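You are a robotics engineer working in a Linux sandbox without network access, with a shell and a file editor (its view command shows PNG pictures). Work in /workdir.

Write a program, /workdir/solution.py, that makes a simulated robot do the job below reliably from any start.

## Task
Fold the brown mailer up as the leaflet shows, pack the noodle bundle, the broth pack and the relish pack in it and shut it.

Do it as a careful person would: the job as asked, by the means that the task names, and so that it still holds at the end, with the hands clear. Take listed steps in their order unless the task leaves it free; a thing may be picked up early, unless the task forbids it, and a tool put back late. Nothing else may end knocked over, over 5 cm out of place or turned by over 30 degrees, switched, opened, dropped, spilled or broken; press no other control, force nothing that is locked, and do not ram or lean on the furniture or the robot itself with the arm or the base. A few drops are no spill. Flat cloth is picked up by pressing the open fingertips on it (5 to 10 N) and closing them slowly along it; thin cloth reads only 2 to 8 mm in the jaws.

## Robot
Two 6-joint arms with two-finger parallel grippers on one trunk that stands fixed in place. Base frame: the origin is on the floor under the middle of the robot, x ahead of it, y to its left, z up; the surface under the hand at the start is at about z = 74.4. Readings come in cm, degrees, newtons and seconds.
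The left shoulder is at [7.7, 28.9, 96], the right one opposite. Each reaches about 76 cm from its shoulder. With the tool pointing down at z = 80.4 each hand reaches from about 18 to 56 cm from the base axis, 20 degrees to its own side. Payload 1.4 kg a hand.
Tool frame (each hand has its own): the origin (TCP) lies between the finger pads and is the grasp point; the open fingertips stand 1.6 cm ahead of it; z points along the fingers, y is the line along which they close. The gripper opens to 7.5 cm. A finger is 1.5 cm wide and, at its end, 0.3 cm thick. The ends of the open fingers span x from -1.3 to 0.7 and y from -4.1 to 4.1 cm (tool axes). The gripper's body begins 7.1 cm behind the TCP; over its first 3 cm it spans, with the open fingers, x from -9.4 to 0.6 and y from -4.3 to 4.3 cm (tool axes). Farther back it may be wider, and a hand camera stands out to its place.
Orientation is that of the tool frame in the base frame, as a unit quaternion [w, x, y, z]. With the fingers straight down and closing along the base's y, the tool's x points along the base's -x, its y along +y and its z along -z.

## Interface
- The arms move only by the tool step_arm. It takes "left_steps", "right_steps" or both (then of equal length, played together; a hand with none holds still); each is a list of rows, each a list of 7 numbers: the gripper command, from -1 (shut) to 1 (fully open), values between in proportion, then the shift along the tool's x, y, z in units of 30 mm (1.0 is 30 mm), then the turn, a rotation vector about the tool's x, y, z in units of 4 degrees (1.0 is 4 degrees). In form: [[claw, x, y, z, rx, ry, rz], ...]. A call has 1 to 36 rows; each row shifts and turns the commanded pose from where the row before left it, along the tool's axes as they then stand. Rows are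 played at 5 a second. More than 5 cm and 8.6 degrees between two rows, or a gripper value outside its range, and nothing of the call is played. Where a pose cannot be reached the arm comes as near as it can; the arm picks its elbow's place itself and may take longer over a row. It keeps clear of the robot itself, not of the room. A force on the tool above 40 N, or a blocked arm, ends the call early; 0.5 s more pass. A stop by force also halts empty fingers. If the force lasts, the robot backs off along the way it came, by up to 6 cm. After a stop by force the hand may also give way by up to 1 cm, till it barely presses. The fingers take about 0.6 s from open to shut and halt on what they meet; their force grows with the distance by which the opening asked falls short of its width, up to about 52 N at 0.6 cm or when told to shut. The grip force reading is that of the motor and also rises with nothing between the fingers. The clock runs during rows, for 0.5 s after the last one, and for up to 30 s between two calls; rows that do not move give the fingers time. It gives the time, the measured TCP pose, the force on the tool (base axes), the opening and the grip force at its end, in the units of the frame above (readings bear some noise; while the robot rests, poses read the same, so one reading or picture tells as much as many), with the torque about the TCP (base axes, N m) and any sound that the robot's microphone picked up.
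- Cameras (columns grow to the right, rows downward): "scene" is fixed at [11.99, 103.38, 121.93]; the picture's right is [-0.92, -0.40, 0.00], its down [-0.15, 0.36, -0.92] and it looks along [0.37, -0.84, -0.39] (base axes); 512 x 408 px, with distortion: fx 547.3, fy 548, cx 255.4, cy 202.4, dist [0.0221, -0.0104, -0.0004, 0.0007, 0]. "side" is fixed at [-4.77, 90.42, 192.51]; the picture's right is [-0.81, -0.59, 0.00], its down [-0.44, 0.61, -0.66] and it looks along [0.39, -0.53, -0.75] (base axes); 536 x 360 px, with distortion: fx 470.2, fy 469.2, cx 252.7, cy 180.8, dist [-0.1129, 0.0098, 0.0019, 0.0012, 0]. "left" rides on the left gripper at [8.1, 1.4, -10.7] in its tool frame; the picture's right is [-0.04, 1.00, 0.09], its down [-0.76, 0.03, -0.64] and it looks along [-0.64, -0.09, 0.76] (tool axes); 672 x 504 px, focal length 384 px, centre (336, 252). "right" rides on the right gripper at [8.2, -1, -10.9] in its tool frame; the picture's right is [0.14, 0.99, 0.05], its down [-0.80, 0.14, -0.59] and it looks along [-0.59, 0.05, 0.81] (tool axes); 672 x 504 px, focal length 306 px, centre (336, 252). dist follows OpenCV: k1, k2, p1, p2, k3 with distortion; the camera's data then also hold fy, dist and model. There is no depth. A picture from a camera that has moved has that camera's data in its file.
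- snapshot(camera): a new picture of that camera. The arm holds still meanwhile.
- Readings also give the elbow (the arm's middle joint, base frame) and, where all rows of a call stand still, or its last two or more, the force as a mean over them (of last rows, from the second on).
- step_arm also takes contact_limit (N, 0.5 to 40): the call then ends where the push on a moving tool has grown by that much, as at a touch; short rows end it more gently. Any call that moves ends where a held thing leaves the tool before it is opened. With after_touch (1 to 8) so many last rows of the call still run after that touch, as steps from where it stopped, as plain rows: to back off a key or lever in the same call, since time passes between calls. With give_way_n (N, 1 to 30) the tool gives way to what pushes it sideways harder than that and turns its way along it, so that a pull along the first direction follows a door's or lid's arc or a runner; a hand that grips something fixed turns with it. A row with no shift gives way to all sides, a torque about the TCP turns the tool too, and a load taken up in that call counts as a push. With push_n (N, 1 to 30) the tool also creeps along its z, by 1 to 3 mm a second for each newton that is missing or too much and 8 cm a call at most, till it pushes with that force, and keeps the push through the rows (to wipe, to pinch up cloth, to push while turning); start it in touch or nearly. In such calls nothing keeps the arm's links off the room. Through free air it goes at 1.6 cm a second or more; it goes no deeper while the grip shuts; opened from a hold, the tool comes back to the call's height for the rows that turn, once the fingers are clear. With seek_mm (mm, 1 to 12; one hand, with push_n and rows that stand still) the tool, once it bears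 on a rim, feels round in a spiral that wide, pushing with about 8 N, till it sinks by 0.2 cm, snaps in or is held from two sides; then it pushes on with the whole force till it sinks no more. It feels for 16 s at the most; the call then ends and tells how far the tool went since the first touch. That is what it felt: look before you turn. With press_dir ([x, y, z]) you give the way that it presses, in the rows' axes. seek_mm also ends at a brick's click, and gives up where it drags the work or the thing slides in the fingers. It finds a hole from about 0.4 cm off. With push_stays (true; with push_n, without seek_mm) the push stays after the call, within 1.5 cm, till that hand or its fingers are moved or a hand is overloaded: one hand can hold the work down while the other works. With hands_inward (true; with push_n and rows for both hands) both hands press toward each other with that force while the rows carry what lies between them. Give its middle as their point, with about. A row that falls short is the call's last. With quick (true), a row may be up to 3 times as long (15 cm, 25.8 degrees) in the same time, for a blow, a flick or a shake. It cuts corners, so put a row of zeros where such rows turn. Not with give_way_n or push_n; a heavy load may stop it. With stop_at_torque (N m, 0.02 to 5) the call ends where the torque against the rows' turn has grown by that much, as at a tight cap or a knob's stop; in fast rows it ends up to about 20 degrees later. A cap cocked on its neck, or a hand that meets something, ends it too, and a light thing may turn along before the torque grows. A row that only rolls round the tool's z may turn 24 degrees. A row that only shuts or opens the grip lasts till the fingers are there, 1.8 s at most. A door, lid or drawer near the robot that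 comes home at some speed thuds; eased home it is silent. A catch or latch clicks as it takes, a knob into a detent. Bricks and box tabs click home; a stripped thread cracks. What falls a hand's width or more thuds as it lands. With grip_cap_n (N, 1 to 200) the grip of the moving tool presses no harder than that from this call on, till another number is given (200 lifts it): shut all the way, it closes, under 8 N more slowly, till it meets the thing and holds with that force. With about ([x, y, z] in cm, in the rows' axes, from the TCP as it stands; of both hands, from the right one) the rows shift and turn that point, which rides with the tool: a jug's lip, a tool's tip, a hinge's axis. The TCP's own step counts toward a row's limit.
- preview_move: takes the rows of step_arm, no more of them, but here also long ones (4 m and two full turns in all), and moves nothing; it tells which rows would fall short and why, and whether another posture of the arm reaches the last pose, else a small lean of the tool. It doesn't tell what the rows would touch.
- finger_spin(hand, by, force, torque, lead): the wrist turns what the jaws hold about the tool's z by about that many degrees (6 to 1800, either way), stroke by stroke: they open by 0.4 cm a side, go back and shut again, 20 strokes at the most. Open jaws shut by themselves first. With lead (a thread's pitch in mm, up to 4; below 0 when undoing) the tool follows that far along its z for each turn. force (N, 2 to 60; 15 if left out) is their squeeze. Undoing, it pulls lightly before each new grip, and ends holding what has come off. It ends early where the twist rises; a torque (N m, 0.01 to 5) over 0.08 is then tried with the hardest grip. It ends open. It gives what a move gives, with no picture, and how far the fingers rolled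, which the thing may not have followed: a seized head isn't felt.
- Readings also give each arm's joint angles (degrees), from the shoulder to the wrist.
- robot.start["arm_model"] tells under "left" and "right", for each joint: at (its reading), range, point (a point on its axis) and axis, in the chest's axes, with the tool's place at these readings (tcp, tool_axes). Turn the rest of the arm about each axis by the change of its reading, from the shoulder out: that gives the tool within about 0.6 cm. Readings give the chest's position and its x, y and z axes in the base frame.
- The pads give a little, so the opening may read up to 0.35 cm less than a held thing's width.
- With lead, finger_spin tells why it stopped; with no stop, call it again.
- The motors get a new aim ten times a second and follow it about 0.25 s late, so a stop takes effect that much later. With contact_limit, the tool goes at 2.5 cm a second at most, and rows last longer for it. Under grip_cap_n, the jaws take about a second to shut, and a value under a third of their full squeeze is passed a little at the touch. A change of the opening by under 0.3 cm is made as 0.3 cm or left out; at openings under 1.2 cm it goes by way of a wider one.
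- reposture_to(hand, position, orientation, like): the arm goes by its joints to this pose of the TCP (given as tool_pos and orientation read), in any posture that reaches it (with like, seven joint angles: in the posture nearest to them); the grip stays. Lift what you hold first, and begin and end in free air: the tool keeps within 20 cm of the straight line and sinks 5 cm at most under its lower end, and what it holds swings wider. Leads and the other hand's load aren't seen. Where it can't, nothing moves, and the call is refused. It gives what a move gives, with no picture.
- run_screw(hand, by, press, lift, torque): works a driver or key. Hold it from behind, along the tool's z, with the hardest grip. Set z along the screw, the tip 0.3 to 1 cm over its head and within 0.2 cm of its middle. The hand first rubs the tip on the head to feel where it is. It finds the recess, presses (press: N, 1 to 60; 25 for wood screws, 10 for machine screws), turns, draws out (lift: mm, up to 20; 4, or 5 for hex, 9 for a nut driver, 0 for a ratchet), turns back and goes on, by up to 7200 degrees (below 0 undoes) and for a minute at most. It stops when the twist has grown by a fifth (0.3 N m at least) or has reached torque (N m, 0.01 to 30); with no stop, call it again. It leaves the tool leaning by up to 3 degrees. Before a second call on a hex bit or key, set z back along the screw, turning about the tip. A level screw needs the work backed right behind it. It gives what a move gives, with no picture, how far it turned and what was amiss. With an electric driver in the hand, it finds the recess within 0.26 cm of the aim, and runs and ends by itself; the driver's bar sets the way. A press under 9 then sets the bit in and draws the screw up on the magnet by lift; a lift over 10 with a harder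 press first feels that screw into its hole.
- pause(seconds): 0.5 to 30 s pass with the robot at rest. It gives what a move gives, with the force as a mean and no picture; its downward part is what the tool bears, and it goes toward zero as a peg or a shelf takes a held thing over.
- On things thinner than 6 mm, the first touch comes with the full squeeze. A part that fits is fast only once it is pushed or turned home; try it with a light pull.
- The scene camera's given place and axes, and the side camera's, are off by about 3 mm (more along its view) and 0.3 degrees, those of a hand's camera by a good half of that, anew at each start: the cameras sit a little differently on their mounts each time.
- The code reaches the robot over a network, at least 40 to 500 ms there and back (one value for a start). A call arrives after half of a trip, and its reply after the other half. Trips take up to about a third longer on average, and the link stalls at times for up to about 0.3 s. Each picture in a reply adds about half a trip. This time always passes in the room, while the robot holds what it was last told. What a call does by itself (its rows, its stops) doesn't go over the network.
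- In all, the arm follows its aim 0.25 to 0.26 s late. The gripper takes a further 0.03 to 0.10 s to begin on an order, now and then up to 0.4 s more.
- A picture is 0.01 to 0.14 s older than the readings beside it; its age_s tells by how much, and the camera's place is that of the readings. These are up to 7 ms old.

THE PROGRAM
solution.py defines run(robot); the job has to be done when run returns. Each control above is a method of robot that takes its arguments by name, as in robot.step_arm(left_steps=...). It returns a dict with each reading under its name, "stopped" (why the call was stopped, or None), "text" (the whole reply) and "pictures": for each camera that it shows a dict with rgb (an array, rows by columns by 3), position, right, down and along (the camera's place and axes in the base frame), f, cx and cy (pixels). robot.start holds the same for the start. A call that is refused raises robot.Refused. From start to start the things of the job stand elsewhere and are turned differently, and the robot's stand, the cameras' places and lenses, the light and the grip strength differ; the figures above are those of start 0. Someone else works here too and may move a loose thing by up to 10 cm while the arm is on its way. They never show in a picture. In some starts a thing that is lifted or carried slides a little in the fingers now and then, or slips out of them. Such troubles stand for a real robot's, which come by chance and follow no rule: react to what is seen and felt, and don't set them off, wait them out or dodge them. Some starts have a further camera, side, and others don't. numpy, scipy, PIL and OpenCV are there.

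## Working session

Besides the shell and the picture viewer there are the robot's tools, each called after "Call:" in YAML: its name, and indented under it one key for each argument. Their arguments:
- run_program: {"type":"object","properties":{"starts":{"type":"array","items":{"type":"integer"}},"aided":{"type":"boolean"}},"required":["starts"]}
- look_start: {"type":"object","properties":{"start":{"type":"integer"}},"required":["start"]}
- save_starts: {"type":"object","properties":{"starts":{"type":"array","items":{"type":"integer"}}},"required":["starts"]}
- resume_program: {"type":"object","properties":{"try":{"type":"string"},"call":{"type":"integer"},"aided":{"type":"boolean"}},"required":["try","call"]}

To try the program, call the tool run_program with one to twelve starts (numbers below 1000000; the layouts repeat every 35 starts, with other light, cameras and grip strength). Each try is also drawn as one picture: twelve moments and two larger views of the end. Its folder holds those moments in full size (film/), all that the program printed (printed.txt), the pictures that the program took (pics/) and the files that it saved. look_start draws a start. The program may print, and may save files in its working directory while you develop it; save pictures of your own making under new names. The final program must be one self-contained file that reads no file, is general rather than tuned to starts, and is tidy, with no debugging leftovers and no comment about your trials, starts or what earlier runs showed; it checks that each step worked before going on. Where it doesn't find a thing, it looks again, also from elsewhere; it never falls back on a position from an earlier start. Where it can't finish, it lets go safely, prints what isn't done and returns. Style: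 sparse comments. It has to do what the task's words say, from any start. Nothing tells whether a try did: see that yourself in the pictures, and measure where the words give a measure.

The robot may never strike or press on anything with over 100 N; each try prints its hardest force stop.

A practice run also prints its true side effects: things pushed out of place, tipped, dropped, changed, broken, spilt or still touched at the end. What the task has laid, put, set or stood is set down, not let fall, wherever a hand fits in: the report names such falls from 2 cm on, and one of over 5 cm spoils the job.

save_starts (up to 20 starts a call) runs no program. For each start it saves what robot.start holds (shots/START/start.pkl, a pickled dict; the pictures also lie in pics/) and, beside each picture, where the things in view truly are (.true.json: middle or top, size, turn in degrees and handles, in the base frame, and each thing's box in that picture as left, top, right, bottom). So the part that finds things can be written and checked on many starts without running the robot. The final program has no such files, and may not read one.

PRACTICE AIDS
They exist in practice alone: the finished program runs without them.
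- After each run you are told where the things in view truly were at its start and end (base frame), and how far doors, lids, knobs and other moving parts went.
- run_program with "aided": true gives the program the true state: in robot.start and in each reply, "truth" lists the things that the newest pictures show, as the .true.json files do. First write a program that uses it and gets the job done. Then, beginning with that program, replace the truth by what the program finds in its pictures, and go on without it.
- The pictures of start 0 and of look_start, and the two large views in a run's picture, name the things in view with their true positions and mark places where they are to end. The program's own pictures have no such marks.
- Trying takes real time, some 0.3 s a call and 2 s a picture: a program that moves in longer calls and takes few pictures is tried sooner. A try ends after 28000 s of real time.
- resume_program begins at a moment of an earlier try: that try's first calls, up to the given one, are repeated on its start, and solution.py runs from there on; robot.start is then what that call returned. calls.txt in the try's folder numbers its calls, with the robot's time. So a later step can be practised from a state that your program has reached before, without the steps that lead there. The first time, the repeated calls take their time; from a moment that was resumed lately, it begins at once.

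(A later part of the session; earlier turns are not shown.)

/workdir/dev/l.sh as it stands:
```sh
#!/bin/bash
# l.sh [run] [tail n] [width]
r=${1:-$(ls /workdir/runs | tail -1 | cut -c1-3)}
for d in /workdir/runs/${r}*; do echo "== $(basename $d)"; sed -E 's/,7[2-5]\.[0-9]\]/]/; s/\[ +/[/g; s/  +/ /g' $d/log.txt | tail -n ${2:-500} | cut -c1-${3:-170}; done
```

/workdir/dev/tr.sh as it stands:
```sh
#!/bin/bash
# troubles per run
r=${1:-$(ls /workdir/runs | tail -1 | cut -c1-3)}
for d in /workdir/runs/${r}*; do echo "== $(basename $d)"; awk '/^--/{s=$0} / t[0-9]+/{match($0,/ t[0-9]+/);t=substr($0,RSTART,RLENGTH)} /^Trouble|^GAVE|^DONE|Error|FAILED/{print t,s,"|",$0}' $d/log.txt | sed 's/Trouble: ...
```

Call:
run_program:
  starts: [4,19,22,2,9,24,13,26]
  aided: true

```text
start 4: the program ran to its end; ended at 396 s after 291 calls; force stops 0; side effects: none; picture: runs/060_start4/film.png
truly, at the start (base frame, cm): brown mailer middle [36.4, 11.8, 73.8], turned -81.0 degrees; noodle bundle middle [43.1, 45.4, 74.5], turned -146.0 degrees; brown mailer inside top [36.8, 11.8, 74.0], turned -81.0 degrees; broth pack middle [39.1, -29.0, 74.5], turned -28.0 degrees; relish pack middle [49.7, -12.4, 74.5], turned -91.0 degrees; brown mailer left outer wall middle [34.4, 25.1, 73.8], turned to -0.0 degrees (shut 90.0, open 0.0); brown mailer right front ear middle [29.6, -2.1, 73.8], turned to -0.0 degrees (shut 90.0, open 0.0); brown mailer right inner wall middle [39.6, -8.4, 73.8], turned to 0.0 degrees (shut 90.0, open 0.0); brown mailer right wall top middle [39.0, -5.0, 73.8], turned to 0.0 degrees (shut 90.0, open 0.0); brown mailer right outer wall middle [38.5, -1.6, 73.8], turned to -0.0 degrees (shut 90.0, open 0.0); brown mailer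 left front ear middle [25.7, 22.9, 73.8], turned to -0.0 degrees (shut 90.0, open 0.0); brown mailer left wall top middle [33.8, 28.6, 73.8], turned to 0.0 degrees (shut 90.0, open 0.0); brown mailer front wall middle [27.5, 10.4, 73.8], turned to 0.0 degrees (shut 90.0, open 0.0); brown mailer left back ear middle [43.3, 25.6, 73.8], turned to 0.0 degrees (shut 90.0, open 0.0); brown mailer back wall middle [45.4, 13.2, 73.8], turned to -0.0 degrees (shut 90.0, open 0.0); brown mailer left inner wall middle [33.3, 31.9, 73.8], turned to 0.0 degrees (shut 90.0, open 0.0)
truly, at the end (base frame, cm): brown mailer middle [33.0, 2.7, 73.8], turned -105.0 degrees; noodle bundle middle [43.1, 45.4, 74.5], turned -146.0 degrees; brown mailer inside top [33.4, 2.6, 74.0], turned -105.0 degrees; broth pack middle [36.7, -43.1, 74.5], turned -22.0 degrees; relish pack middle [48.6, -42.6, 74.5], turned 163.0 degrees; brown mailer left front ear middle [28.8, 16.9, 76.1], turned to 0.1 degrees (shut 90.0, open 0.0); brown mailer left inner wall middle [38.4, 22.4, 73.8], turned to 0.0 degrees (shut 90.0, open 0.0); brown mailer left wall top middle [37.5, 19.1, 73.8], turned to 0.1 degrees (shut 90.0, open 0.0); brown mailer right inner wall middle [27.7, -17.0, 73.8], turned to -0.0 degrees (shut 90.0, open 0.0); brown mailer left outer wall middle [36.6, 15.7, 73.8], turned to -0.0 degrees (shut 90.0, open 0.0); brown mailer right wall top middle [28.6, -13.7, 73.8], turned to 0.1 degrees (shut 90.0, open 0.0); brown mailer right back ear middle [38.3, -11.8, 73.8], turned to 0.2 degrees (shut 90.0, open 0.0); brown mailer right outer wall middle [29.5, -10.3, 73.8], turned to -0.0 degrees (shut 90.0, open 0.0); brown mailer left back ear middle [45.0, 12.5, 73.8], turned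 to 0.1 degrees (shut 90.0, open 0.0); brown mailer right front ear middle [22.1, -7.4, 76.1], turned to 0.0 degrees (shut 90.0, open 0.0); brown mailer right lid wing middle [47.4, -13.2, 73.9], turned to 0.2 degrees (shut 90.0, open 0.0)
truly, parts that move: brown mailer left outer wall turns from 90 (shut) to 0 (open) degrees: -0 at the start, -0 to 0.4 on the way, -0 at the end; brown mailer right front ear turns from 90 (shut) to 0 (open) degrees: -0 at the start, -0 to -0 on the way, 0 at the end; brown mailer right inner wall turns from 90 (shut) to 0 (open) degrees: 0 at the start, 0 to 0 on the way, -0 at the end; brown mailer right wall top turns from 90 (shut) to 0 (open) degrees: 0 at the start, 0 to 0.1 on the way, 0.1 at the end; brown mailer right outer wall turns from 90 (shut) to 0 (open) degrees: -0 at the start, -0 to 0.2 on the way, -0 at the end; brown mailer left front ear turns from 90 (shut) to 0 (open) degrees: -0 at the start, -0 to 0.1 on the way, 0.1 at the end; brown mailer left wall top turns from 90 (shut) to 0 (open) degrees: 0 at the start, 0 to 0.2 on the way, 0.1 at the end; brown mailer front wall turns from 90 (shut) to 0 (open) degrees: 0 at the start, 0 to 87.6 on the way, 49.9 at the end

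start 19: the program ran to its end; ended at 1055 s after 675 calls; force stops 0; side effects: none; picture: runs/060_start19/film.png
truly, at the start (base frame, cm): brown mailer middle [45.2, 7.7, 73.7], turned -85.0 degrees; noodle bundle middle [53.6, 36.5, 74.4], turned 37.0 degrees; brown mailer inside top [45.6, 7.8, 73.9], turned -85.0 degrees; broth pack middle [60.8, -28.8, 74.4], turned -18.0 degrees; relish pack middle [47.5, -27.7, 74.3], turned 68.0 degrees; brown mailer front wall middle [36.2, 7.0, 73.7], turned to 0.0 degrees (shut 90.0, open 0.0); brown mailer left front ear middle [35.3, 19.6, 73.7], turned to -0.0 degrees (shut 90.0, open 0.0); brown mailer left outer wall middle [44.1, 21.2, 73.7], turned to -0.0 degrees (shut 90.0, open 0.0); brown mailer left wall top middle [43.9, 24.7, 73.7], turned to 0.0 degrees (shut 90.0, open 0.0); brown mailer right front ear middle [37.3, -5.6, 73.7], turned to -0.0 degrees (shut 90.0, open 0.0); brown mailer left inner wall middle [43.6, 28.1, 73.7], turned to 0.0 degrees (shut 90.0, open 0.0); brown mailer left back ear middle [53.1, 21.0, 73.7], turned to 0.0 degrees (shut 90.0, open 0.0); brown mailer back wall middle [54.2, 8.4, 73.7], turned to -0.0 degrees (shut 90.0, open 0.0); brown mailer right outer wall middle [46.3, -5.7, 73.7], turned to -0.0 degrees (shut 90.0, open 0.0); brown mailer right wall top middle [46.6, -9.2, 73.7], turned to 0.0 degrees (shut 90.0, open 0.0); brown mailer right back ear middle [55.1, -4.1, 73.7], turned to 0.0 degrees (shut 90.0, open 0.0)
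truly, at the end (base frame, cm): brown mailer middle [41.5, 1.1, 73.7], turned -92.0 degrees; noodle bundle middle [41.4, 1.6, 74.7], turned -90.0 degrees; brown mailer inside top [41.9, 1.1, 73.9], turned -92.0 degrees; broth pack middle [41.2, 0.5, 76.3], turned 89.0 degrees; brown mailer left wall top middle [41.7, 11.1, 80.1], turned to 81.0 degrees (shut 90.0, open 0.0); brown mailer left front ear middle [38.4, 11.2, 76.8], turned to 89.5 degrees (shut 90.0, open 0.0); brown mailer right wall top middle [41.2, -8.9, 80.1], turned to 82.2 degrees (shut 90.0, open 0.0); brown mailer left outer wall middle [41.8, 11.4, 76.9], turned to 89.6 degrees (shut 90.0, open 0.0); brown mailer left inner wall middle [41.7, 10.7, 77.0], turned to 98.3 degrees (shut 90.0, open 0.0); brown mailer right front ear middle [37.8, -8.8, 76.8], turned to 89.5 degrees (shut 90.0, open 0.0); brown mailer left lid wing middle [41.8, 9.8, 77.5], turned to 103.3 degrees (shut 90.0, open 0.0); brown mailer right outer wall middle [41.1, -9.2, 76.9], turned to 89.6 degrees (shut 90.0, open 0.0); brown mailer right inner wall middle [41.2, -8.5, 77.0], turned to 97.1 degrees (shut 90.0, open 0.0); brown mailer left back ear middle [45.0, 11.0, 76.7], turned to 89.5 degrees (shut 90.0, open 0.0); brown mailer right lid wing middle [41.3, -7.6, 77.5], turned to 103.2 degrees (shut 90.0, open 0.0); brown mailer right back ear middle [44.4, -9.0, 76.7], turned to 89.5 degrees (shut 90.0, open 0.0)
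truly, parts that move: brown mailer front wall turns from 90 (shut) to 0 (open) degrees: 0 at the start, -20.9 to 144.9 on the way, 89.2 at the end; brown mailer left front ear turns from 90 (shut) to 0 (open) degrees: -0 at the start, -23.6 to 151.5 on the way, 89.5 at the end; brown mailer left outer wall turns from 90 (shut) to 0 (open) degrees: -0 at the start, -0.8 to 90.5 on the way, 89.6 at the end; brown mailer left wall top turns from 90 (shut) to 0 (open) degrees: 0 at the start, 0 to 98.8 on the way, 81 at the end; brown mailer right front ear turns from 90 (shut) to 0 (open) degrees: -0 at the start, -23.6 to 156.3 on the way, 89.5 at the end; brown mailer left inner wall turns from 90 (shut) to 0 (open) degrees: 0 at the start, 0 to 109.1 on the way, 98.3 at the end; brown mailer left back ear turns from 90 (shut) to 0 (open) degrees: 0 at the start, 0 to 150.8 on the way, 89.5 at the end; brown mailer back wall turns from 90 (shut) to 0 (open) degrees: -0 at the start, -0 to 138.2 on the way, 91.2 at the end

start 22: the program ran to its end; ended at 419 s after 334 calls; force stops 1, the hardest at 40 N; side effects: none; picture: runs/060_start22/film.png
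truly, at the start (base frame, cm): brown mailer middle [36.5, 13.4, 73.3], turned -83.0 degrees; noodle bundle middle [25.8, -30.7, 74.0], turned -65.0 degrees; brown mailer inside top [36.9, 13.5, 73.4], turned -83.0 degrees; broth pack middle [39.6, 58.6, 74.0], turned 35.0 degrees; relish pack middle [30.3, -19.6, 73.9], turned -18.0 degrees; brown mailer left front ear middle [26.1, 24.9, 73.3], turned to -0.0 degrees (shut 90.0, open 0.0); brown mailer left outer wall middle [34.9, 26.8, 73.3], turned to -0.0 degrees (shut 90.0, open 0.0); brown mailer left wall top middle [34.5, 30.3, 73.3], turned to 0.0 degrees (shut 90.0, open 0.0); brown mailer left inner wall middle [34.1, 33.7, 73.3], turned to 0.0 degrees (shut 90.0, open 0.0); brown mailer front wall middle [27.6, 12.4, 73.3], turned to 0.0 degrees (shut 90.0, open 0.0); brown mailer left back ear middle [43.9, 27.0, 73.3], turned to 0.0 degrees (shut 90.0, open 0.0); brown mailer right front ear middle [29.2, -0.2, 73.3], turned to -0.0 degrees (shut 90.0, open 0.0); brown mailer right wall top middle [38.6, -3.4, 73.3], turned to 0.0 degrees (shut 90.0, open 0.0); brown mailer right outer wall middle [38.1, 0.0, 73.3], turned to -0.0 degrees (shut 90.0, open 0.0); brown mailer back wall middle [45.5, 14.5, 73.3], turned to -0.0 degrees (shut 90.0, open 0.0); brown mailer right inner wall middle [39.0, -6.8, 73.3], turned to 0.0 degrees (shut 90.0, open 0.0)
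truly, at the end (base frame, cm): brown mailer middle [33.1, -13.5, 81.7], turned -101.0 degrees; noodle bundle middle [46.1, -41.6, 74.0], turned -17.0 degrees; brown mailer inside top [33.0, -13.4, 81.3], turned -101.0 degrees; broth pack middle [39.6, 58.6, 74.0], turned 35.0 degrees; brown mailer right front ear middle [33.0, -26.3, 89.3], turned to 0.6 degrees (shut 90.0, open 0.0); brown mailer right wall top middle [30.0, -30.1, 81.6], turned to 0.4 degrees (shut 90.0, open 0.0); brown mailer right outer wall middle [30.6, -26.7, 81.7], turned to 1.4 degrees (shut 90.0, open 0.0); brown mailer right inner wall middle [29.4, -33.5, 81.6], turned to 0.2 degrees (shut 90.0, open 0.0); brown mailer front wall middle [35.3, -13.9, 89.3], turned to -59.6 degrees (shut 90.0, open 0.0); brown mailer right lid wing middle [38.2, -26.2, 73.3], turned to 0.2 degrees (shut 90.0, open 0.0); brown mailer back wall middle [32.2, -13.3, 75.1], turned to 90.7 degrees (shut 90.0, open 0.0); brown mailer lid middle [40.3, -14.9, 73.3], turned to 35.8 degrees (shut 90.0, open 0.0); brown mailer left inner wall middle [37.0, 6.6, 81.7], turned to -0.0 degrees (shut 90.0, open 0.0); brown mailer left front ear middle [37.8, -1.5, 89.2], turned to -0.6 degrees (shut 90.0, open 0.0); brown mailer tuck flap middle [48.7, -16.5, 73.3], turned to 0.5 degrees (shut 90.0, open 0.0); brown mailer left wall top middle [36.4, 3.2, 81.7], turned to 0.1 degrees (shut 90.0, open 0.0)
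truly, parts that move: brown mailer left front ear turns from 90 (shut) to 0 (open) degrees: -0 at the start, -1.5 to -0 on the way, -0.6 at the end; brown mailer left outer wall turns from 90 (shut) to 0 (open) degrees: -0 at the start, -1.1 to 0.7 on the way, 0 at the end; brown mailer left wall top turns from 90 (shut) to 0 (open) degrees: 0 at the start, 0 to 0.2 on the way, 0.1 at the end; brown mailer left inner wall turns from 90 (shut) to 0 (open) degrees: 0 at the start, 0 to 0 on the way, -0 at the end; brown mailer front wall turns from 90 (shut) to 0 (open) degrees: 0 at the start, -118.6 to 88.4 on the way, -59.6 at the end; brown mailer left back ear turns from 90 (shut) to 0 (open) degrees: 0 at the start, 0 to 0.2 on the way, 0.2 at the end; brown mailer right front ear turns from 90 (shut) to 0 (open) degrees: -0 at the start, -0 to 0.9 on the way, 0.6 at the end; brown mailer right wall top turns from 90 (shut) to 0 (open) degrees: 0 at the start, 0 to 0.4 on the way, 0.4 at the end

start 2: the program ran to its end; ended at 838 s after 683 calls; force stops 1, the hardest at 40 N; side effects: none; picture: runs/060_start2/film.png
truly, at the start (base frame, cm): brown mailer middle [36.3, -6.8, 73.6], turned 124.0 degrees; noodle bundle middle [34.5, 29.4, 74.3], turned -164.0 degrees; brown mailer inside top [36.0, -7.1, 73.7], turned 124.0 degrees; broth pack middle [20.3, -38.4, 74.2], turned 104.0 degrees; relish pack middle [41.9, -36.3, 74.3], turned 42.0 degrees; brown mailer right outer wall middle [28.7, 4.3, 73.6], turned to -0.0 degrees (shut 90.0, open 0.0); brown mailer left lid wing middle [28.0, -26.5, 73.6], turned to 0.0 degrees (shut 90.0, open 0.0); brown mailer right back ear middle [21.9, -1.4, 73.6], turned to 0.0 degrees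 (shut 90.0, open 0.0); brown mailer right wall top middle [26.8, 7.2, 73.6], turned to 0.0 degrees (shut 90.0, open 0.0); brown mailer left back ear middle [36.1, -22.3, 73.6], turned to 0.0 degrees (shut 90.0, open 0.0); brown mailer right inner wall middle [24.8, 10.0, 73.6], turned to 0.0 degrees (shut 90.0, open 0.0); brown mailer right front ear middle [36.6, 8.6, 73.6], turned to -0.0 degrees (shut 90.0, open 0.0); brown mailer back wall middle [28.9, -11.9, 73.6], turned to -0.0 degrees (shut 90.0, open 0.0); brown mailer left inner wall middle [47.8, -23.7, 73.6], turned to 0.0 degrees (shut 90.0, open 0.0); brown mailer left wall top middle [45.9, -20.9, 73.6], turned to 0.0 degrees (shut 90.0, open 0.0); brown mailer right lid wing middle [15.0, -7.5, 73.6], turned to 0.0 degrees (shut 90.0, open 0.0)
truly, at the end (base frame, cm): brown mailer middle [41.6, -0.5, 73.6], turned -93.0 degrees; noodle bundle middle [34.2, 45.6, 74.3], turned -150.0 degrees; brown mailer inside top [42.0, -0.5, 73.7], turned -93.0 degrees; broth pack middle [28.9, -45.8, 74.2], turned 145.0 degrees; relish pack middle [41.6, -44.0, 74.3], turned -21.0 degrees; brown mailer right lid wing middle [47.0, -12.3, 85.7], turned to -0.0 degrees (shut 90.0, open 0.0); brown mailer right wall top middle [41.1, -10.5, 79.9], turned to 93.5 degrees (shut 90.0, open 0.0); brown mailer left lid wing middle [48.2, 10.7, 85.7], turned to 0.7 degrees (shut 90.0, open 0.0); brown mailer left wall top middle [42.1, 9.5, 80.0], turned to 81.9 degrees (shut 90.0, open 0.0); brown mailer right front ear middle [37.8, -10.3, 76.7], turned to 89.5 degrees (shut 90.0, open 0.0); brown mailer left front ear middle [38.8, 9.7, 76.7], turned to 89.5 degrees (shut 90.0, open 0.0); brown mailer right outer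 wall middle [41.1, -10.8, 76.8], turned to 89.6 degrees (shut 90.0, open 0.0); brown mailer right inner wall middle [41.1, -10.1, 76.8], turned to 85.8 degrees (shut 90.0, open 0.0); brown mailer left outer wall middle [42.1, 9.8, 76.8], turned to 89.6 degrees (shut 90.0, open 0.0); brown mailer left inner wall middle [42.1, 9.1, 76.9], turned to 97.3 degrees (shut 90.0, open 0.0); brown mailer right back ear middle [44.4, -10.7, 76.6], turned to 89.5 degrees (shut 90.0, open 0.0)
truly, parts that move: brown mailer right outer wall turns from 90 (shut) to 0 (open) degrees: -0 at the start, -1.5 to 90.4 on the way, 89.6 at the end; brown mailer left lid wing turns from 90 (shut) to 0 (open) degrees: 0 at the start, 0 to 0.8 on the way, 0.7 at the end; brown mailer right back ear turns from 90 (shut) to 0 (open) degrees: 0 at the start, -2.6 to 150.6 on the way, 89.5 at the end; brown mailer right wall top turns from 90 (shut) to 0 (open) degrees: 0 at the start, 0 to 99.2 on the way, 93.5 at the end; brown mailer left back ear turns from 90 (shut) to 0 (open) degrees: 0 at the start, 0 to 148.6 on the way, 89.5 at the end; brown mailer right inner wall turns from 90 (shut) to 0 (open) degrees: 0 at the start, 0 to 99.9 on the way, 85.8 at the end; brown mailer right front ear turns from 90 (shut) to 0 (open) degrees: -0 at the start, -27.5 to 153.2 on the way, 89.5 at the end; brown mailer back wall turns from 90 (shut) to 0 (open) degrees: -0 at the start, -0 to 138.7 on the way, 89.7 at the end

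start 9: the program ran to its end; ended at 975 s after 855 calls; force stops 0; side effects: none; picture: runs/060_start9/film.png
truly, at the start (base frame, cm): brown mailer middle [42.2, 5.8, 74.0], turned -84.0 degrees; noodle bundle middle [27.0, 40.2, 74.6], turned -37.0 degrees; brown mailer inside top [42.6, 5.8, 74.1], turned -84.0 degrees; broth pack middle [41.4, -24.3, 74.6], turned 24.0 degrees; relish pack middle [60.0, -14.5, 74.6], turned 70.0 degrees; brown mailer left front ear middle [31.9, 17.3, 74.0], turned to -0.0 degrees (shut 90.0, open 0.0); brown mailer left wall top middle [40.3, 22.7, 74.0], turned to 0.0 degrees (shut 90.0, open 0.0); brown mailer left outer wall middle [40.7, 19.2, 74.0], turned to -0.0 degrees (shut 90.0, open 0.0); brown mailer left inner wall middle [39.9, 26.1, 74.0], turned to 0.0 degrees (shut 90.0, open 0.0); brown mailer right front ear middle [34.7, -7.7, 74.0], turned to -0.0 degrees (shut 90.0, open 0.0); brown mailer front wall middle [33.2, 4.8, 74.0], turned to 0.0 degrees (shut 90.0, open 0.0); brown mailer left back ear middle [49.6, 19.3, 74.0], turned to 0.0 degrees (shut 90.0, open 0.0); brown mailer right outer wall middle [43.7, -7.6, 74.0], turned to -0.0 degrees (shut 90.0, open 0.0); brown mailer right wall top middle [44.1, -11.1, 74.0], turned to 0.0 degrees (shut 90.0, open 0.0); brown mailer right inner wall middle [44.5, -14.5, 74.0], turned to 0.0 degrees (shut 90.0, open 0.0); brown mailer back wall middle [51.2, 6.8, 74.0], turned to -0.0 degrees (shut 90.0, open 0.0)
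truly, at the end (base frame, cm): brown mailer middle [41.4, 1.3, 74.0], turned -92.0 degrees; noodle bundle middle [41.8, 2.6, 74.9], turned -91.0 degrees; brown mailer inside top [41.8, 1.3, 74.1], turned -92.0 degrees; broth pack middle [41.1, 0.4, 76.4], turned 88.0 degrees; brown mailer left wall top middle [41.7, 11.3, 80.4], turned to 80.9 degrees (shut 90.0, open 0.0); brown mailer left front ear middle [38.4, 11.4, 77.1], turned to 89.5 degrees (shut 90.0, open 0.0); brown mailer right wall top middle [41.0, -8.7, 80.3], turned to 82.9 degrees (shut 90.0, open 0.0); brown mailer left outer wall middle [41.8, 11.7, 77.2], turned to 89.6 degrees (shut 90.0, open 0.0); brown mailer left lid wing middle [41.5, 10.0, 78.6], turned to 103.6 degrees (shut 90.0, open 0.0); brown mailer left inner wall middle [41.7, 11.0, 77.3], turned to 98.3 degrees (shut 90.0, open 0.0); brown mailer right front ear middle [37.7, -8.6, 77.1], turned to 89.5 degrees (shut 90.0, open 0.0); brown mailer right outer wall middle [41.0, -9.0, 77.2], turned to 89.6 degrees (shut 90.0, open 0.0); brown mailer right lid wing middle [40.9, -7.3, 78.6], turned to 103.1 degrees (shut 90.0, open 0.0); brown mailer right inner wall middle [41.0, -8.3, 77.3], turned to 96.4 degrees (shut 90.0, open 0.0); brown mailer left back ear middle [45.0, 11.2, 77.0], turned to 89.5 degrees (shut 90.0, open 0.0); brown mailer tuck flap middle [35.8, 1.5, 78.7], turned to 95.6 degrees (shut 90.0, open 0.0)
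truly, parts that move: brown mailer left front ear turns from 90 (shut) to 0 (open) degrees: -0 at the start, -26.3 to 155.1 on the way, 89.5 at the end; brown mailer left wall top turns from 90 (shut) to 0 (open) degrees: 0 at the start, 0 to 98.5 on the way, 80.9 at the end; brown mailer left outer wall turns from 90 (shut) to 0 (open) degrees: -0 at the start, -1.1 to 90.5 on the way, 89.6 at the end; brown mailer left inner wall turns from 90 (shut) to 0 (open) degrees: 0 at the start, 0 to 109.1 on the way, 98.3 at the end; brown mailer right front ear turns from 90 (shut) to 0 (open) degrees: -0 at the start, -26.3 to 155 on the way, 89.5 at the end; brown mailer front wall turns from 90 (shut) to 0 (open) degrees: 0 at the start, -23.5 to 145.8 on the way, 89.1 at the end; brown mailer left back ear turns from 90 (shut) to 0 (open) degrees: 0 at the start, 0 to 151 on the way, 89.5 at the end; brown mailer right outer wall turns from 90 (shut) to 0 (open) degrees: -0 at the start, -1.4 to 90.4 on the way, 89.6 at the end

start 24: the program ran to its end; ended at 823 s after 682 calls; force stops 0; side effects: none; picture: runs/060_start24/film.png
truly, at the start (base frame, cm): brown mailer middle [42.2, -0.5, 75.1], turned -105.0 degrees; noodle bundle middle [62.4, 25.8, 75.8], turned 153.0 degrees; brown mailer inside top [42.6, -0.6, 75.3], turned -105.0 degrees; broth pack middle [51.6, -35.3, 75.8], turned 4.0 degrees; relish pack middle [60.4, -24.6, 75.8], turned 149.0 degrees; brown mailer right front ear middle [30.3, -10.4, 75.1], turned to -0.0 degrees (shut 90.0, open 0.0); brown mailer left front ear middle [37.0, 14.0, 75.1], turned to -0.0 degrees (shut 90.0, open 0.0); brown mailer right wall top middle [37.8, -16.9, 75.1], turned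 to 0.0 degrees (shut 90.0, open 0.0); brown mailer right outer wall middle [38.7, -13.6, 75.1], turned to -0.0 degrees (shut 90.0, open 0.0); brown mailer right inner wall middle [36.9, -20.2, 75.1], turned to 0.0 degrees (shut 90.0, open 0.0); brown mailer front wall middle [33.5, 1.8, 75.1], turned to 0.0 degrees (shut 90.0, open 0.0); brown mailer left outer wall middle [45.8, 12.5, 75.1], turned to -0.0 degrees (shut 90.0, open 0.0); brown mailer left wall top middle [46.7, 15.9, 75.1], turned to 0.0 degrees (shut 90.0, open 0.0); brown mailer left inner wall middle [47.6, 19.2, 75.1], turned to 0.0 degrees (shut 90.0, open 0.0); brown mailer right back ear middle [47.5, -15.1, 75.1], turned to 0.0 degrees (shut 90.0, open 0.0); brown mailer left back ear middle [54.2, 9.3, 75.1], turned to 0.0 degrees (shut 90.0, open 0.0)
truly, at the end (base frame, cm): brown mailer middle [41.1, 1.6, 75.1], turned -93.0 degrees; noodle bundle middle [41.3, 1.8, 76.1], turned 86.0 degrees; brown mailer inside top [41.5, 1.6, 75.3], turned -93.0 degrees; relish pack middle [41.3, 1.2, 79.3], turned -95.0 degrees; brown mailer left wall top middle [41.7, 11.6, 81.5], turned to 80.5 degrees (shut 90.0, open 0.0); brown mailer left front ear middle [38.4, 11.8, 78.2], turned to 89.5 degrees (shut 90.0, open 0.0); brown mailer left outer wall middle [41.7, 11.9, 78.3], turned to 89.6 degrees (shut 90.0, open 0.0); brown mailer left inner wall middle [41.7, 11.2, 78.5], turned to 98.8 degrees (shut 90.0, open 0.0); brown mailer right wall top middle [40.5, -8.4, 81.5], turned to 80.6 degrees (shut 90.0, open 0.0); brown mailer left lid wing middle [41.7, 10.3, 78.9], turned to 103.2 degrees (shut 90.0, open 0.0); brown mailer right front ear middle [37.2, -8.2, 78.2], turned to 89.5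 degrees (shut 90.0, open 0.0); brown mailer right outer wall middle [40.5, -8.7, 78.3], turned to 89.6 degrees (shut 90.0, open 0.0); brown mailer left back ear middle [44.9, 11.4, 78.1], turned to 89.5 degrees (shut 90.0, open 0.0); brown mailer right inner wall middle [40.5, -8.0, 78.5], turned to 98.7 degrees (shut 90.0, open 0.0); brown mailer right lid wing middle [40.6, -7.1, 78.9], turned to 102.1 degrees (shut 90.0, open 0.0); brown mailer right back ear middle [43.7, -8.6, 78.1], turned to 89.5 degrees (shut 90.0, open 0.0)
truly, parts that move: brown mailer right front ear turns from 90 (shut) to 0 (open) degrees: -0 at the start, -25.5 to 154.1 on the way, 89.5 at the end; brown mailer left front ear turns from 90 (shut) to 0 (open) degrees: -0 at the start, -25.5 to 154.1 on the way, 89.5 at the end; brown mailer right wall top turns from 90 (shut) to 0 (open) degrees: 0 at the start, 0 to 99.2 on the way, 80.6 at the end; brown mailer right outer wall turns from 90 (shut) to 0 (open) degrees: -0 at the start, -1.4 to 90.4 on the way, 89.6 at the end; brown mailer right inner wall turns from 90 (shut) to 0 (open) degrees: 0 at the start, 0 to 104.6 on the way, 98.7 at the end; brown mailer front wall turns from 90 (shut) to 0 (open) degrees: 0 at the start, -21.6 to 145.6 on the way, 89.2 at the end; brown mailer left outer wall turns from 90 (shut) to 0 (open) degrees: -0 at the start, -1.2 to 90.4 on the way, 89.6 at the end; brown mailer left wall top turns from 90 (shut) to 0 (open) degrees: 0 at the start, 0 to 98.9 on the way, 80.5 at the end

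start 13: the program ran to its end; ended at 432 s after 319 calls; force stops 0; side effects: none; picture: runs/060_start13/film.png
truly, at the start (base frame, cm): brown mailer middle [43.3, 11.8, 74.2], turned -55.0 degrees; noodle bundle middle [37.9, 40.3, 74.8], turned -143.0 degrees; brown mailer inside top [43.6, 12.0, 74.3], turned -55.0 degrees; broth pack middle [48.1, -28.6, 74.8], turned -105.0 degrees; relish pack middle [58.6, -25.8, 74.8], turned -105.0 degrees; brown mailer left front ear middle [28.8, 17.1, 74.2], turned to -0.0 degrees (shut 90.0, open 0.0); brown mailer right front ear middle [43.2, -3.7, 74.2], turned to -0.0 degrees (shut 90.0, open 0.0); brown mailer front wall middle [35.9, 6.7, 74.2], turned to 0.0 degrees (shut 90.0, open 0.0); brown mailer left outer wall middle [35.6, 22.9, 74.2], turned to -0.0 degrees (shut 90.0, open 0.0); brown mailer left wall top middle [33.6, 25.8, 74.2], turned to -0.0 degrees (shut 90.0, open 0.0); brown mailer left inner wall middle [31.7, 28.6, 74.2], turned to 0.0 degrees (shut 90.0, open 0.0); brown mailer left back ear middle [43.4, 27.2, 74.2], turned to 0.0 degrees (shut 90.0, open 0.0); brown mailer right outer wall middle [51.0, 0.7, 74.2], turned to -0.0 degrees (shut 90.0, open 0.0); brown mailer right wall top middle [53.0, -2.2, 74.2], turned to 0.0 degrees (shut 90.0, open 0.0); brown mailer back wall middle [50.8, 17.0, 74.2], turned to -0.0 degrees (shut 90.0, open 0.0); brown mailer right inner wall middle [54.9, -5.0, 74.2], turned to 0.0 degrees (shut 90.0, open 0.0)
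truly, at the end (base frame, cm): brown mailer middle [37.0, 8.8, 79.6], turned -115.0 degrees; noodle bundle middle [38.2, 45.5, 74.8], turned -154.0 degrees; brown mailer inside top [37.3, 8.7, 79.3], turned -115.0 degrees; broth pack middle [50.4, -42.9, 74.8], turned 163.0 degrees; relish pack middle [37.2, -42.1, 74.8], turned 158.0 degrees; brown mailer left front ear middle [39.0, 21.8, 87.7], turned to -1.3 degrees (shut 90.0, open 0.0); brown mailer left wall top middle [44.1, 24.2, 79.6], turned to -0.3 degrees (shut 90.0, open 0.0); brown mailer left inner wall middle [45.5, 27.4, 79.6], turned to -0.1 degrees (shut 90.0, open 0.0); brown mailer left outer wall middle [42.7, 21.1, 79.6], turned to -0.2 degrees (shut 90.0, open 0.0); brown mailer front wall middle [33.6, 10.4, 87.9], turned to -3.5 degrees (shut 90.0, open 0.0); brown mailer right inner wall middle [28.4, -9.7, 79.6], turned to -0.0 degrees (shut 90.0, open 0.0); brown mailer right wall top middle [29.9, -6.6, 79.6], turned to 0.3 degrees (shut 90.0, open 0.0); brown mailer left back ear middle [47.1, 18.0, 74.2], turned to 0.0 degrees (shut 90.0, open 0.0); brown mailer right front ear middle [28.4, -1.1, 87.8], turned to -0.1 degrees (shut 90.0, open 0.0); brown mailer right outer wall middle [31.3, -3.4, 79.6], turned to 0.1 degrees (shut 90.0, open 0.0); brown mailer right back ear middle [36.5, -4.9, 74.2], turned to 1.1 degrees (shut 90.0, open 0.0)
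truly, parts that move: brown mailer left front ear turns from 90 (shut) to 0 (open) degrees: -0 at the start, -1.4 to -0 on the way, -1.3 at the end; brown mailer right front ear turns from 90 (shut) to 0 (open) degrees: -0 at the start, -0.1 to 0.6 on the way, -0.1 at the end; brown mailer front wall turns from 90 (shut) to 0 (open) degrees: 0 at the start, -26.8 to 89.2 on the way, -3.5 at the end; brown mailer left outer wall turns from 90 (shut) to 0 (open) degrees: -0 at the start, -1.3 to 2.1 on the way, -0.2 at the end; brown mailer left wall top turns from 90 (shut) to 0 (open) degrees: -0 at the start, -0.3 to -0 on the way, -0.3 at the end; brown mailer left inner wall turns from 90 (shut) to 0 (open) degrees: 0 at the start, -0.1 to 0.1 on the way, -0.1 at the end; brown mailer left back ear turns from 90 (shut) to 0 (open) degrees: 0 at the start, 0 to 1.5 on the way, 0 at the end; brown mailer right outer wall turns from 90 (shut) to 0 (open) degrees: -0 at the start, -2 to 0.7 on the way, 0.1 at the end

start 26: the program ran to its end; ended at 1073 s after 729 calls; force stops 0; side effects: none; picture: runs/060_start26/film.png
truly, at the start (base frame, cm): brown mailer middle [41.2, 0.7, 74.6], turned -64.0 degrees; noodle bundle middle [37.2, 43.0, 75.2], turned 35.0 degrees; brown mailer inside top [41.5, 0.9, 74.8], turned -64.0 degrees; broth pack middle [65.5, -17.6, 75.3], turned 53.0 degrees; relish pack middle [57.0, -31.5, 75.2], turned -162.0 degrees; brown mailer left outer wall middle [35.3, 12.9, 74.6], turned to -0.0 degrees (shut 90.0, open 0.0); brown mailer left front ear middle [27.6, 8.2, 74.6], turned to -0.0 degrees (shut 90.0, open 0.0); brown mailer left wall top middle [33.8, 16.0, 74.6], turned to 0.0 degrees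 (shut 90.0, open 0.0); brown mailer left inner wall middle [32.3, 19.1, 74.6], turned to 0.0 degrees (shut 90.0, open 0.0); brown mailer left back ear middle [43.7, 16.0, 74.6], turned to 0.0 degrees (shut 90.0, open 0.0); brown mailer front wall middle [33.0, -3.2, 74.6], turned to 0.0 degrees (shut 90.0, open 0.0); brown mailer back wall middle [49.3, 4.7, 74.6], turned to -0.0 degrees (shut 90.0, open 0.0); brown mailer left lid wing middle [52.3, 18.9, 74.6], turned to 0.0 degrees (shut 90.0, open 0.0); brown mailer lid middle [57.3, 8.5, 74.6], turned to -0.0 degrees (shut 90.0, open 0.0); brown mailer right front ear middle [38.6, -14.5, 74.6], turned to -0.0 degrees (shut 90.0, open 0.0); brown mailer right outer wall middle [47.0, -11.4, 74.6], turned to -0.0 degrees (shut 90.0, open 0.0)
truly, at the end (base frame, cm): brown mailer middle [41.7, 0.6, 74.6], turned -95.0 degrees; noodle bundle middle [41.7, 1.1, 75.5], turned -95.0 degrees; brown mailer inside top [42.1, 0.6, 74.8], turned -95.0 degrees; broth pack middle [41.7, -0.2, 77.1], turned 84.0 degrees; relish pack middle [41.8, 0.0, 78.6], turned -95.0 degrees; brown mailer right wall top middle [40.8, -9.4, 81.0], turned to 80.7 degrees (shut 90.0, open 0.0); brown mailer left wall top middle [42.5, 10.6, 81.0], turned to 81.3 degrees (shut 90.0, open 0.0); brown mailer left front ear middle [39.2, 10.9, 77.7], turned to 89.5 degrees (shut 90.0, open 0.0); brown mailer right front ear middle [37.5, -9.1, 77.7], turned to 89.5 degrees (shut 90.0, open 0.0); brown mailer right outer wall middle [40.8, -9.7, 77.8], turned to 89.6 degrees (shut 90.0, open 0.0); brown mailer left outer wall middle [42.6, 10.9, 77.8], turned to 89.6 degrees (shut 90.0, open 0.0); brown mailer right inner wall middle [40.8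, -9.0, 77.9], turned to 98.6 degrees (shut 90.0, open 0.0); brown mailer left inner wall middle [42.5, 10.2, 77.9], turned to 98.0 degrees (shut 90.0, open 0.0); brown mailer left lid wing middle [42.5, 9.2, 78.4], turned to 103.3 degrees (shut 90.0, open 0.0); brown mailer right lid wing middle [41.0, -8.0, 78.4], turned to 102.8 degrees (shut 90.0, open 0.0); brown mailer right back ear middle [44.0, -9.6, 77.6], turned to 89.5 degrees (shut 90.0, open 0.0)
truly, parts that move: brown mailer left outer wall turns from 90 (shut) to 0 (open) degrees: -0 at the start, -1.2 to 90.4 on the way, 89.6 at the end; brown mailer left front ear turns from 90 (shut) to 0 (open) degrees: -0 at the start, -26.4 to 156.1 on the way, 89.5 at the end; brown mailer left wall top turns from 90 (shut) to 0 (open) degrees: 0 at the start, 0 to 99.1 on the way, 81.3 at the end; brown mailer left inner wall turns from 90 (shut) to 0 (open) degrees: 0 at the start, 0 to 109.2 on the way, 98 at the end; brown mailer left back ear turns from 90 (shut) to 0 (open) degrees: 0 at the start, 0 to 150.3 on the way, 89.5 at the end; brown mailer front wall turns from 90 (shut) to 0 (open) degrees: 0 at the start, -21.1 to 145.9 on the way, 89.2 at the end; brown mailer back wall turns from 90 (shut) to 0 (open) degrees: -0 at the start, -0 to 138.8 on the way, 91.2 at the end; brown mailer left lid wing turns from 90 (shut) to 0 (open) degrees: 0 at the start, 0 to 172 on the way, 103.3 at the end
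```

```bash
cd /workdir/dev; ./tr.sh
```

```text
== 060_start13
 t350 raising back wall | back wall does not stay up
 t373 raising back wall | mailer keeps moving
 t394 raising back wall | mailer keeps moving
 t416 raising back wall | mailer keeps moving
 t432 raising back wall | GAVE UP raising back wall
== 060_start19
 t1053 shutting lid | DONE
== 060_start2
 t643 locking right wall | a hand met too much resistance
 t703 locking right wall | a side wall's tabs did not click home
 t763 locking right wall | a side wall's tabs did not click home
 t821 locking right wall | a side wall's tabs did not click home
 t838 locking right wall | GAVE UP locking right wall
== 060_start22
 t219 raising front wall | a hand met too much resistance
 t363 raising back wall | back wall does not stay up
 t380 raising back wall | right hand cannot reach [-6.3  7.2 82. ] [110.  44.  75.  80.  93. 173.]
 t393 raising back wall | right hand cannot reach [-6.3  7.2 82. ] [110.  44.  75.  80.  93. 173.]
 t407 raising back wall | right hand cannot reach [-6.3  7.2 82. ] [110.  44.  75.  80.  93. 173.]
 t419 raising back wall | GAVE UP raising back wall
== 060_start24
 t822 shutting lid | DONE
== 060_start26
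 t1071 shutting lid | DONE
== 060_start4
 t301 raising back wall | left hand cannot reach [44.6  7.4 74.6] [ 25.  77.  33.  88.  65. -88.]
 t328 raising back wall | a move fell short
 t353 raising back wall | a move fell short
 t376 raising back wall | a move fell short
 t395 raising back wall | GAVE UP raising back wall
== 060_start9
 t632 packing noodle | noodle pack slipped out
 t914 shutting lid | lid does not stay shut
 t930 shutting lid | right hand cannot reach [36.5 -4.4 90.1] [ 51.  26. 164. -92. 100. -81.]
 t947 shutting lid | right hand cannot reach [36.5 -4.5 90.1] [ 51.  26. 164. -92. 100. -81.]
 t963 shutting lid | right hand cannot reach [36.5 -4.4 90.1] [ 51.  26. 164. -92. 101. -81.]
 t975 shutting lid | GAVE UP shutting lid
```

```bash
cd /workdir/dev && for s in 13 22 19; do echo == $s; ./l.sh 060_start$s 900 150 | sed -n '/^front taken/,/back_wall/p' | head -14 | grep -v "^--"; done;  ./l.sh 060_start4 900 250 | sed -n '/^front taken/,/fell short/p' | head -12
```

```text
== 13
front taken t298 box[47.3,-2.7]-126/0 |r [6.5 -6.3 1.1] F[0 1 12] w0.22/56
*tow e(-0.2,0.1,0) t306 box[32.1,4.1]-107/2 F89
up t318 box[35.9,2.4,79.6]-103/65 F10 B65 LBe2 Lo2 Lw1 |r [7.1 2. 11.9] F[5 -7 4] w0.22/55 |l [-7. 11.7 0. ] F[1 -1 21]
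up t320 box[40.1,1.4,79.7]-104/110 F-15 B109 Lo-0 |r [6.6 10.9 12.1] F[1 -3 9] w0.22/55 |l [-7. 11.7 0. ] F[-1 0 22]
left t324 box[40.8,1.2,79.7]-107/112 F-18 B112 LFe-1 Lo-1 |r [6.6 11.4 12. ] F[1 -1 6] w0.22/55
beyond t327 box[42.2,0.8,78.7]-107/131 F-27 B131 Rw1 |r [6.5 14.4 10. ] F[0 1 4] w0.22/55
turned t329 box[38.8,-3.4,78.3]-131/136 F-22 B136 Ro-1 |r [6.1 13.2 9.3] F[-3 2 5] w0.22/56
to 131 t331 box[39.0,-3.8,78.4]-132/140 F-19 lid3 |r [6.3 13.9 8.9] F[1 -1 5] w0.22/55
to 137 t332 box[39.4,-4.1,78.4]-133/146 F-18 B138 RBe-1 Ro-2 lid8 |r [6.3 14.9 8.4] F[-1 -1 6] w0.22/55
to 143 t334 box[39.7,-4.3,78.4]-133/151 F-18 B139 RBe-2 lid12 |r [6.3 15.7 7.8] F[1 0 9] w0.22/55
over t342 box[39.7,-4.3,78.4]-133/151 |r [6.3 15.6 7.8] F[1 1 8] w0.22/55
back t346 box[36.2,-1.4,80.1]-131/87 F-11 B87 RBe0 Ro-1 lid0 |r [6.2 4.6 12.9] F[-1 -1 1] w0.22/55
*back_wall e(7.7,4.1,-11) dB-76 t350 box[42.1,8.7,80.0]-116/98 F-27 B98 RBe1 Lo-0
== 22
front taken t313 box[43.0,-2.2]-117/0 |r [6.2 -6.3 1.7] F[4 0 15] w0.25/24
*tow e(-0.1,-0.0,-0) t320 box[33.8,4.2]-109/0 F82
up t331 box[37.1,2.3,78.4]-104/59 F18 B59 lid1 Lw1 |r [7.1 1.4 11.9] F[4 -8 7] w0.27/26 |l [-7. 11.7 0.2] F[2 -1 23]
up t334 box[41.9,1.1,78.9]-104/108 F-14 B108 |r [6.2 11.3 12.7] F[2 -3 11] w0.29/27 |l [-7. 11.7 0.2] F[0 0 24]
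left t338 box[42.3,1.1,78.8]-105/111 F-18 B111 LFe-2 Lo-1 |r [6.1 11.8 12.6] F[2 -1 7] w0.27/25
beyond t340 box[42.9,1.1,77.5]-109/135 F-29 B135 |r [6. 14. 10.] F[1 -1 6] w0.25/25
turned t343 box[38.3,-2.9,77.5]-131/137 F-23 B136 Ro-1 |r [5.6 13.3 9.7] F[-2 1 4] w0.25/24
to 131 t344 box[38.6,-3.3,77.5]-131/141 F-20 B137 lid4 |r [5.7 14.1 9.3] F[0 -1 5] w0.25/24
to 137 t346 box[38.9,-3.6,77.5]-132/146 F-19 B138 RBe-1 lid8 |r [5.8 15. 8.7] F[1 0 7] w0.25/24
to 143 t347 box[39.2,-3.8,77.6]-132/152 F-18 B139 RBe-2 lid13 |r [5.7 15.8 8.1] F[0 1 8] w0.25/24
over t356 box[39.2,-3.8,77.6]-132/152 |r [5.7 15.9 8.2] F[0 0 8] w0.25/24
back t359 box[35.7,-0.7,79.2]-132/93 B93 RBe0 lid0 |r [5.7 4.7 13.4] F[1 0 4] w0.25/24
*back_wall e(7.5,-8.3,-77) dB-143 t363 box[27.9,7.1,76.4]-112/153 F-118 B140 RFe1 RBe-8 lid67
== 19
front taken t328 box[47.3,1.1]-126/0 |r [7.3 -6.2 0.3] F[2 0 7] w0.34/7
*tow e(-0.0,0.0,-0) t336 box[31.9,4.4]-109/2 F84 B2
up t350 box[35.8,2.8,79.4]-106/69 F5 B68 LBe1 lid1 Lw1 |r [7.4 2.6 11.6] F[2 -4 -1] w0.21/52 |l [-7.3 11.6 0.2] F[2 -2 24]
up t353 box[39.8,1.6,79.3]-106/110 F-15 B110 |r [7.2 10.8 11.4] F[3 -3 3] w0.21/52 |l [-7.2 11.6 0.2] F[-1 -1 22]
left t357 box[40.1,1.7,79.3]-108/110 LFe-2 Lo-1 |r [7.1 10.8 11.4] F[1 -1 6] w0.21/52
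beyond t360 box[41.7,1.2,78.5]-109/127 F-21 B126 |r [6.9 13.6 9.9] F[1 1 4] w0.21/52
turned t363 box[39.3,-3.5,78.1]-132/134 F-20 B133 |r [6.5 13.3 9. ] F[-3 2 2] w0.21/52
to 131 t364 box[39.5,-3.8,78.0]-132/137 F-17 B135 lid2 |r [6.7 13.9 8.6] F[1 -2 3] w0.21/51
to 137 t366 box[39.9,-4.2,78.0]-133/143 B137 RBe-1 Ro-1 lid6 |r [6.7 14.9 8.1] F[1 -1 5] w0.21/52
to 143 t367 box[40.2,-4.5,78.0]-133/148 F-16 B138 RBe-2 Ro-2 lid10 |r [6.7 15.6 7.6] F[0 -2 6] w0.21/53
over t376 box[40.2,-4.5,78.0]-133/148 |r [6.7 15.6 7.6] F[0 -1 7] w0.21/52
back t380 box[36.9,-1.6,80.1]-131/79 F-4 B78 RBe0 Ro-1 lid1 |r [6.7 4.7 12.5] F[0 0 0] w0.21/52
*back_wall e(-0.1,0.1,0) t384 box[36.5,1.9]-109/1 F87 B67 Lo0 Ro1
front taken t294 box[39.3,-3.4]-118/0 |r [6.5 -5.7 0.7] F[0 0 8] w0.22/37
-- raising the back wall
*tow e(-0.1,0.1,0) t301 box[31.4,4.1]-108/1
Trouble: the left hand cannot reach [44.6 7.4 74.6] [25. 77. 33. 88. 65. -88.]
*let_go e(-0.0,0.0,-0) t324 box[33.0,2.7]-105/0
*moved e(-0.2,-0.0,0) t328 box[33.0,2.7]-105/0 F50
 !! 331 right hand out of reach, approached as far as the arm can: row 3 (row 3: the arm would meet the robot's body; short by 0.4 cm and 0.0 degrees)
 !! 332 right hand out of reach, approached as far as the arm can: row 1 (row 1: the arm would meet the robot's body; short by 2.8 cm and 4.0 degrees)
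Trouble: a move fell short
```

```bash
cd /workdir/dev && ./l.sh 060_start2 900 150 | sed -n '/-- locking the right/,/did not click/p' | cut -c1-135| head -40; ./l.sh 060_start22 900 200 | grep -B4 "too much"; ./l.sh 060_start9 900 140 | sed -n '/-- packing the noodle/,/-- packing the broth/p' | grep -v "^\*[ms]"; grep -h -E "^\*in n[^b]*$" -A1 ../runs/060*/log.txt | grep -v "^--" | cut -c1-30 | paste - -
```

```text
-- locking the right wall
roll t626 box[40.4,-0.1]-89/0 RFe87 RBe87 Ro59 |r [16.2 -1.9 6.7] F[1 0 1]
roll t629 box[40.4,-0.1]-89/0 RFe90 RBe90 Ro90 Rt44 Ri10 |r [9.3 -1.9 5.5] F[3 0 0]
roll t631 box[40.4,-0.1]-89/0 Rt99 |r [8.7 -1.8 4.4] F[0 -2 2]
closing t635 box[40.4,-0.1]-89/0 Ri57 |r [8.8 -1.6 2.1] F[1 -1 2]
shut t639 box[40.4,-0.1]-89/0 Ro89 Rt90 Ri75 |r [9.1 -1.5 2. ] F[3 -1 6] w2.13/41
rocked t640 box[40.5,-0.1]-89/1 Rt73 Ri100 B91 |r [9.5 -1.5 1.9] F[-5 0 8] w1.56/49
 !! 643 heard: click, click
rocked t643 box[40.6,-0.1]-89/1 Ro90 Rt82 Ri99 B89 |r [9.7 -1.5 2.1] F[7 -3 3] w0.94/51
 !! 646 stopped in row 3 (right hand): the force on the tool passed its limit at 40 N (the readings are from after the stop); the comma
Trouble: a hand met too much resistance
*let_go e(-0.1,0.0,-0) t661 box[40.8,0.2]-90/0 Ro90 Rt83 Ri97
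*moved e(0.1,-0.1,-1) t665 box[40.8,0.2]-90/0
*take_front e(-0.0,-0.0,-1) t670 box[40.9,0.2]-90/0
front taken t670 box[40.9,0.2]-90/0 |l [-6.4 -6. 0.9] F[-2 -1 9] w0.21/51
roll t677 box[40.9,0.2]-90/0 |r [16.2 -2.1 6.7] F[0 0 1]
roll t679 box[40.9,0.2]-90/0 |r [8.9 -2.5 5.2] F[0 1 1]
roll t681 box[40.9,0.2]-90/0 |r [9.2 -3. 3. ] F[0 0 -2]
closing t685 box[40.9,0.2]-90/0 |r [9.4 -2.6 1.3] F[1 -1 0]
shut t688 box[41.0,0.1]-91/1 Rt84 B91 |r [9.7 -2. 1.2] F[-4 1 4] w0.94/51
down t691 box[41.0,0.1]-91/0 Ri95 B89 |r [9.9 -2.1 0.7] F[0 -1 7] w0.95/6
shut t695 box[41.0,0.1]-91/1 Rt87 Ri94 |r [9.8 -1.9 1.1] F[-3 0 4] w0.94/51
down t697 box[41.0,0.1]-91/0 |r [9.9 -2.2 0.8] F[0 -1 8] w0.95/6
shut t701 box[41.0,0.0]-91/1 Rt88 Ri92 |r [9.7 -2. 1.2] F[-3 0 4] w0.94/51
down t703 box[41.0,0.0]-91/0 |r [9.8 -2.1 0.7] F[0 -1 7] w0.95/7
Trouble: a side wall's tabs did not click home
-- locking the right wall
roll t559 box[39.7,0.6]-90/0 RFe88 RBe87 Ro59 |r [16.4 -1.4 7. ] F[1 1 0]
roll t561 box[39.7,0.6]-90/0 RFe90 RBe90 Ro90 Rt44 Ri10 |r [9.5 -1.5 5.9] F[3 0 -1]
roll t564 box[39.7,0.6]-90/0 Rt99 Ri12 |r [8.8 -1.2 4.6] F[2 -1 2]
closing t567 box[39.7,0.6]-90/0 Ri59 |r [9. -1. 2.3] F[1 0 2]
shut t571 box[39.7,0.6]-90/0 Ro89 Rt89 Ri76 |r [9.2 -1. 2.1] F[5 -2 6] w2.13/45
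rocked t573 box[39.9,0.5]-91/2 Rt73 Ri100 |r [9.7 -1. 2.1] F[-5 0 9] w1.56/50
rocked t576 box[40.0,0.5]-90/1 F90 Ro90 Rt76 Ri105 |r [9.9 -1.1 2.4] F[8 0 4] w0.95/52
 !! 578 heard: click, click
down t578 box[39.9,0.7]-90/0 Rt80 Ri100 |r [10.2 -1.5 0.7] F[-1 2 10] w0.95/3
*lock_side e(0.2,0.0,-0) t578 box[39.9,0.7]-90/0
*tow e(0.2,0.1,-0) t588 box[40.5,1.2]-92/0 Ri99
-- packing the noodle
*station e(0.3,0.0,-0) t594 box[40.5,1.2]-92/0
*pinch_up e(-0.1,-0.2,-0) t205 box[39.7,-2.4]-116/0 F13
*moved e(-0.1,-0.2,-0) t207 box[39.7,-2.4]-116/0
squeeze t219 box[39.6,-2.3]-116/0 |r [4.7 -8.9 -0.5] F[1 -3 28] w7.18/5
 !! 222 stopped in row 12 (right hand): the force on the tool passed its limit at 40 N (the readings are from after the stop); the commanded pose is now the measured one
Trouble: a hand met too much resistance
-- packing the noodle
*noodle False [29.8 46.4] 34 [29.9, 46.1] 34.0 0 0.92
picked t612 box[41.2,0.8]-92/0 |l [-45.2 -13. 0.5] F[0 1 0] w4.95/4
 !! 615 stopped in row 2 (left hand): the held thing left the tool; the commanded pose is now the measured one
*noodle False [29.8 46.2] 35 [29.9, 46.0] 36.0 0 0.93
picked t626 box[41.2,0.8]-92/0 |l [-45. -13. 0.4] F[0 1 2] w4.83/6
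 !! 627 stopped in row 2 (left hand): the held thing left the tool; the commanded pose is now the measured one
Trouble: the noodle pack slipped out
*let_go e(-0.1,-0.0,-0) t655 box[41.2,0.8]-92/0
*noodle False [29.4 46.1] 40 [29.8, 45.9] 40.0 0 0.83
picked t693 box[41.2,0.8]-92/0 |l [-44.8 -13.4 0.7] F[0 0 0] w4.42/6
down t706 box[41.2,0.8]-92/0 |l [-0.4 -0.5 1.1] F[0 -1 1] w4.42/6
*in n[-0.2 0.1 1.1]0/0
inside [0.86 -0.31] 0.72 t712 box[40.8,0.9]-91/0
down t721 box[40.6,1.0]-91/0 F89 |l [-0.1 0.2 1.3] F[0 -2 2] w4.35/6
*in n[-1.3 0.6 1.1]1/0
inside [-0.21 0.02] 0.72 t727 box[40.6,1.0]-91/0
-- packing the broth
*in n[-0.5  0.1  1.1]0/0	inside [0.24 0.03] 0.80 t810 b
*in n[-1.7  0.   1.1]0/0	inside [-1.47 0.02] 0.53 t624 
*in n[-0.3  0.3  1.1]-1/0	inside [-0.26 0.25] 0.68 t639 
*in n[-0.5  0.2  1. ]0/0	inside [-0.29 0.1 ] 0.63 t840 
*in n[-0.2  0.1  1.1]0/0	inside [ 0.86 -0.31] 0.72 t712
*in n[-1.3  0.6  1.1]1/0	inside [-0.21 0.02] 0.72 t727 
```

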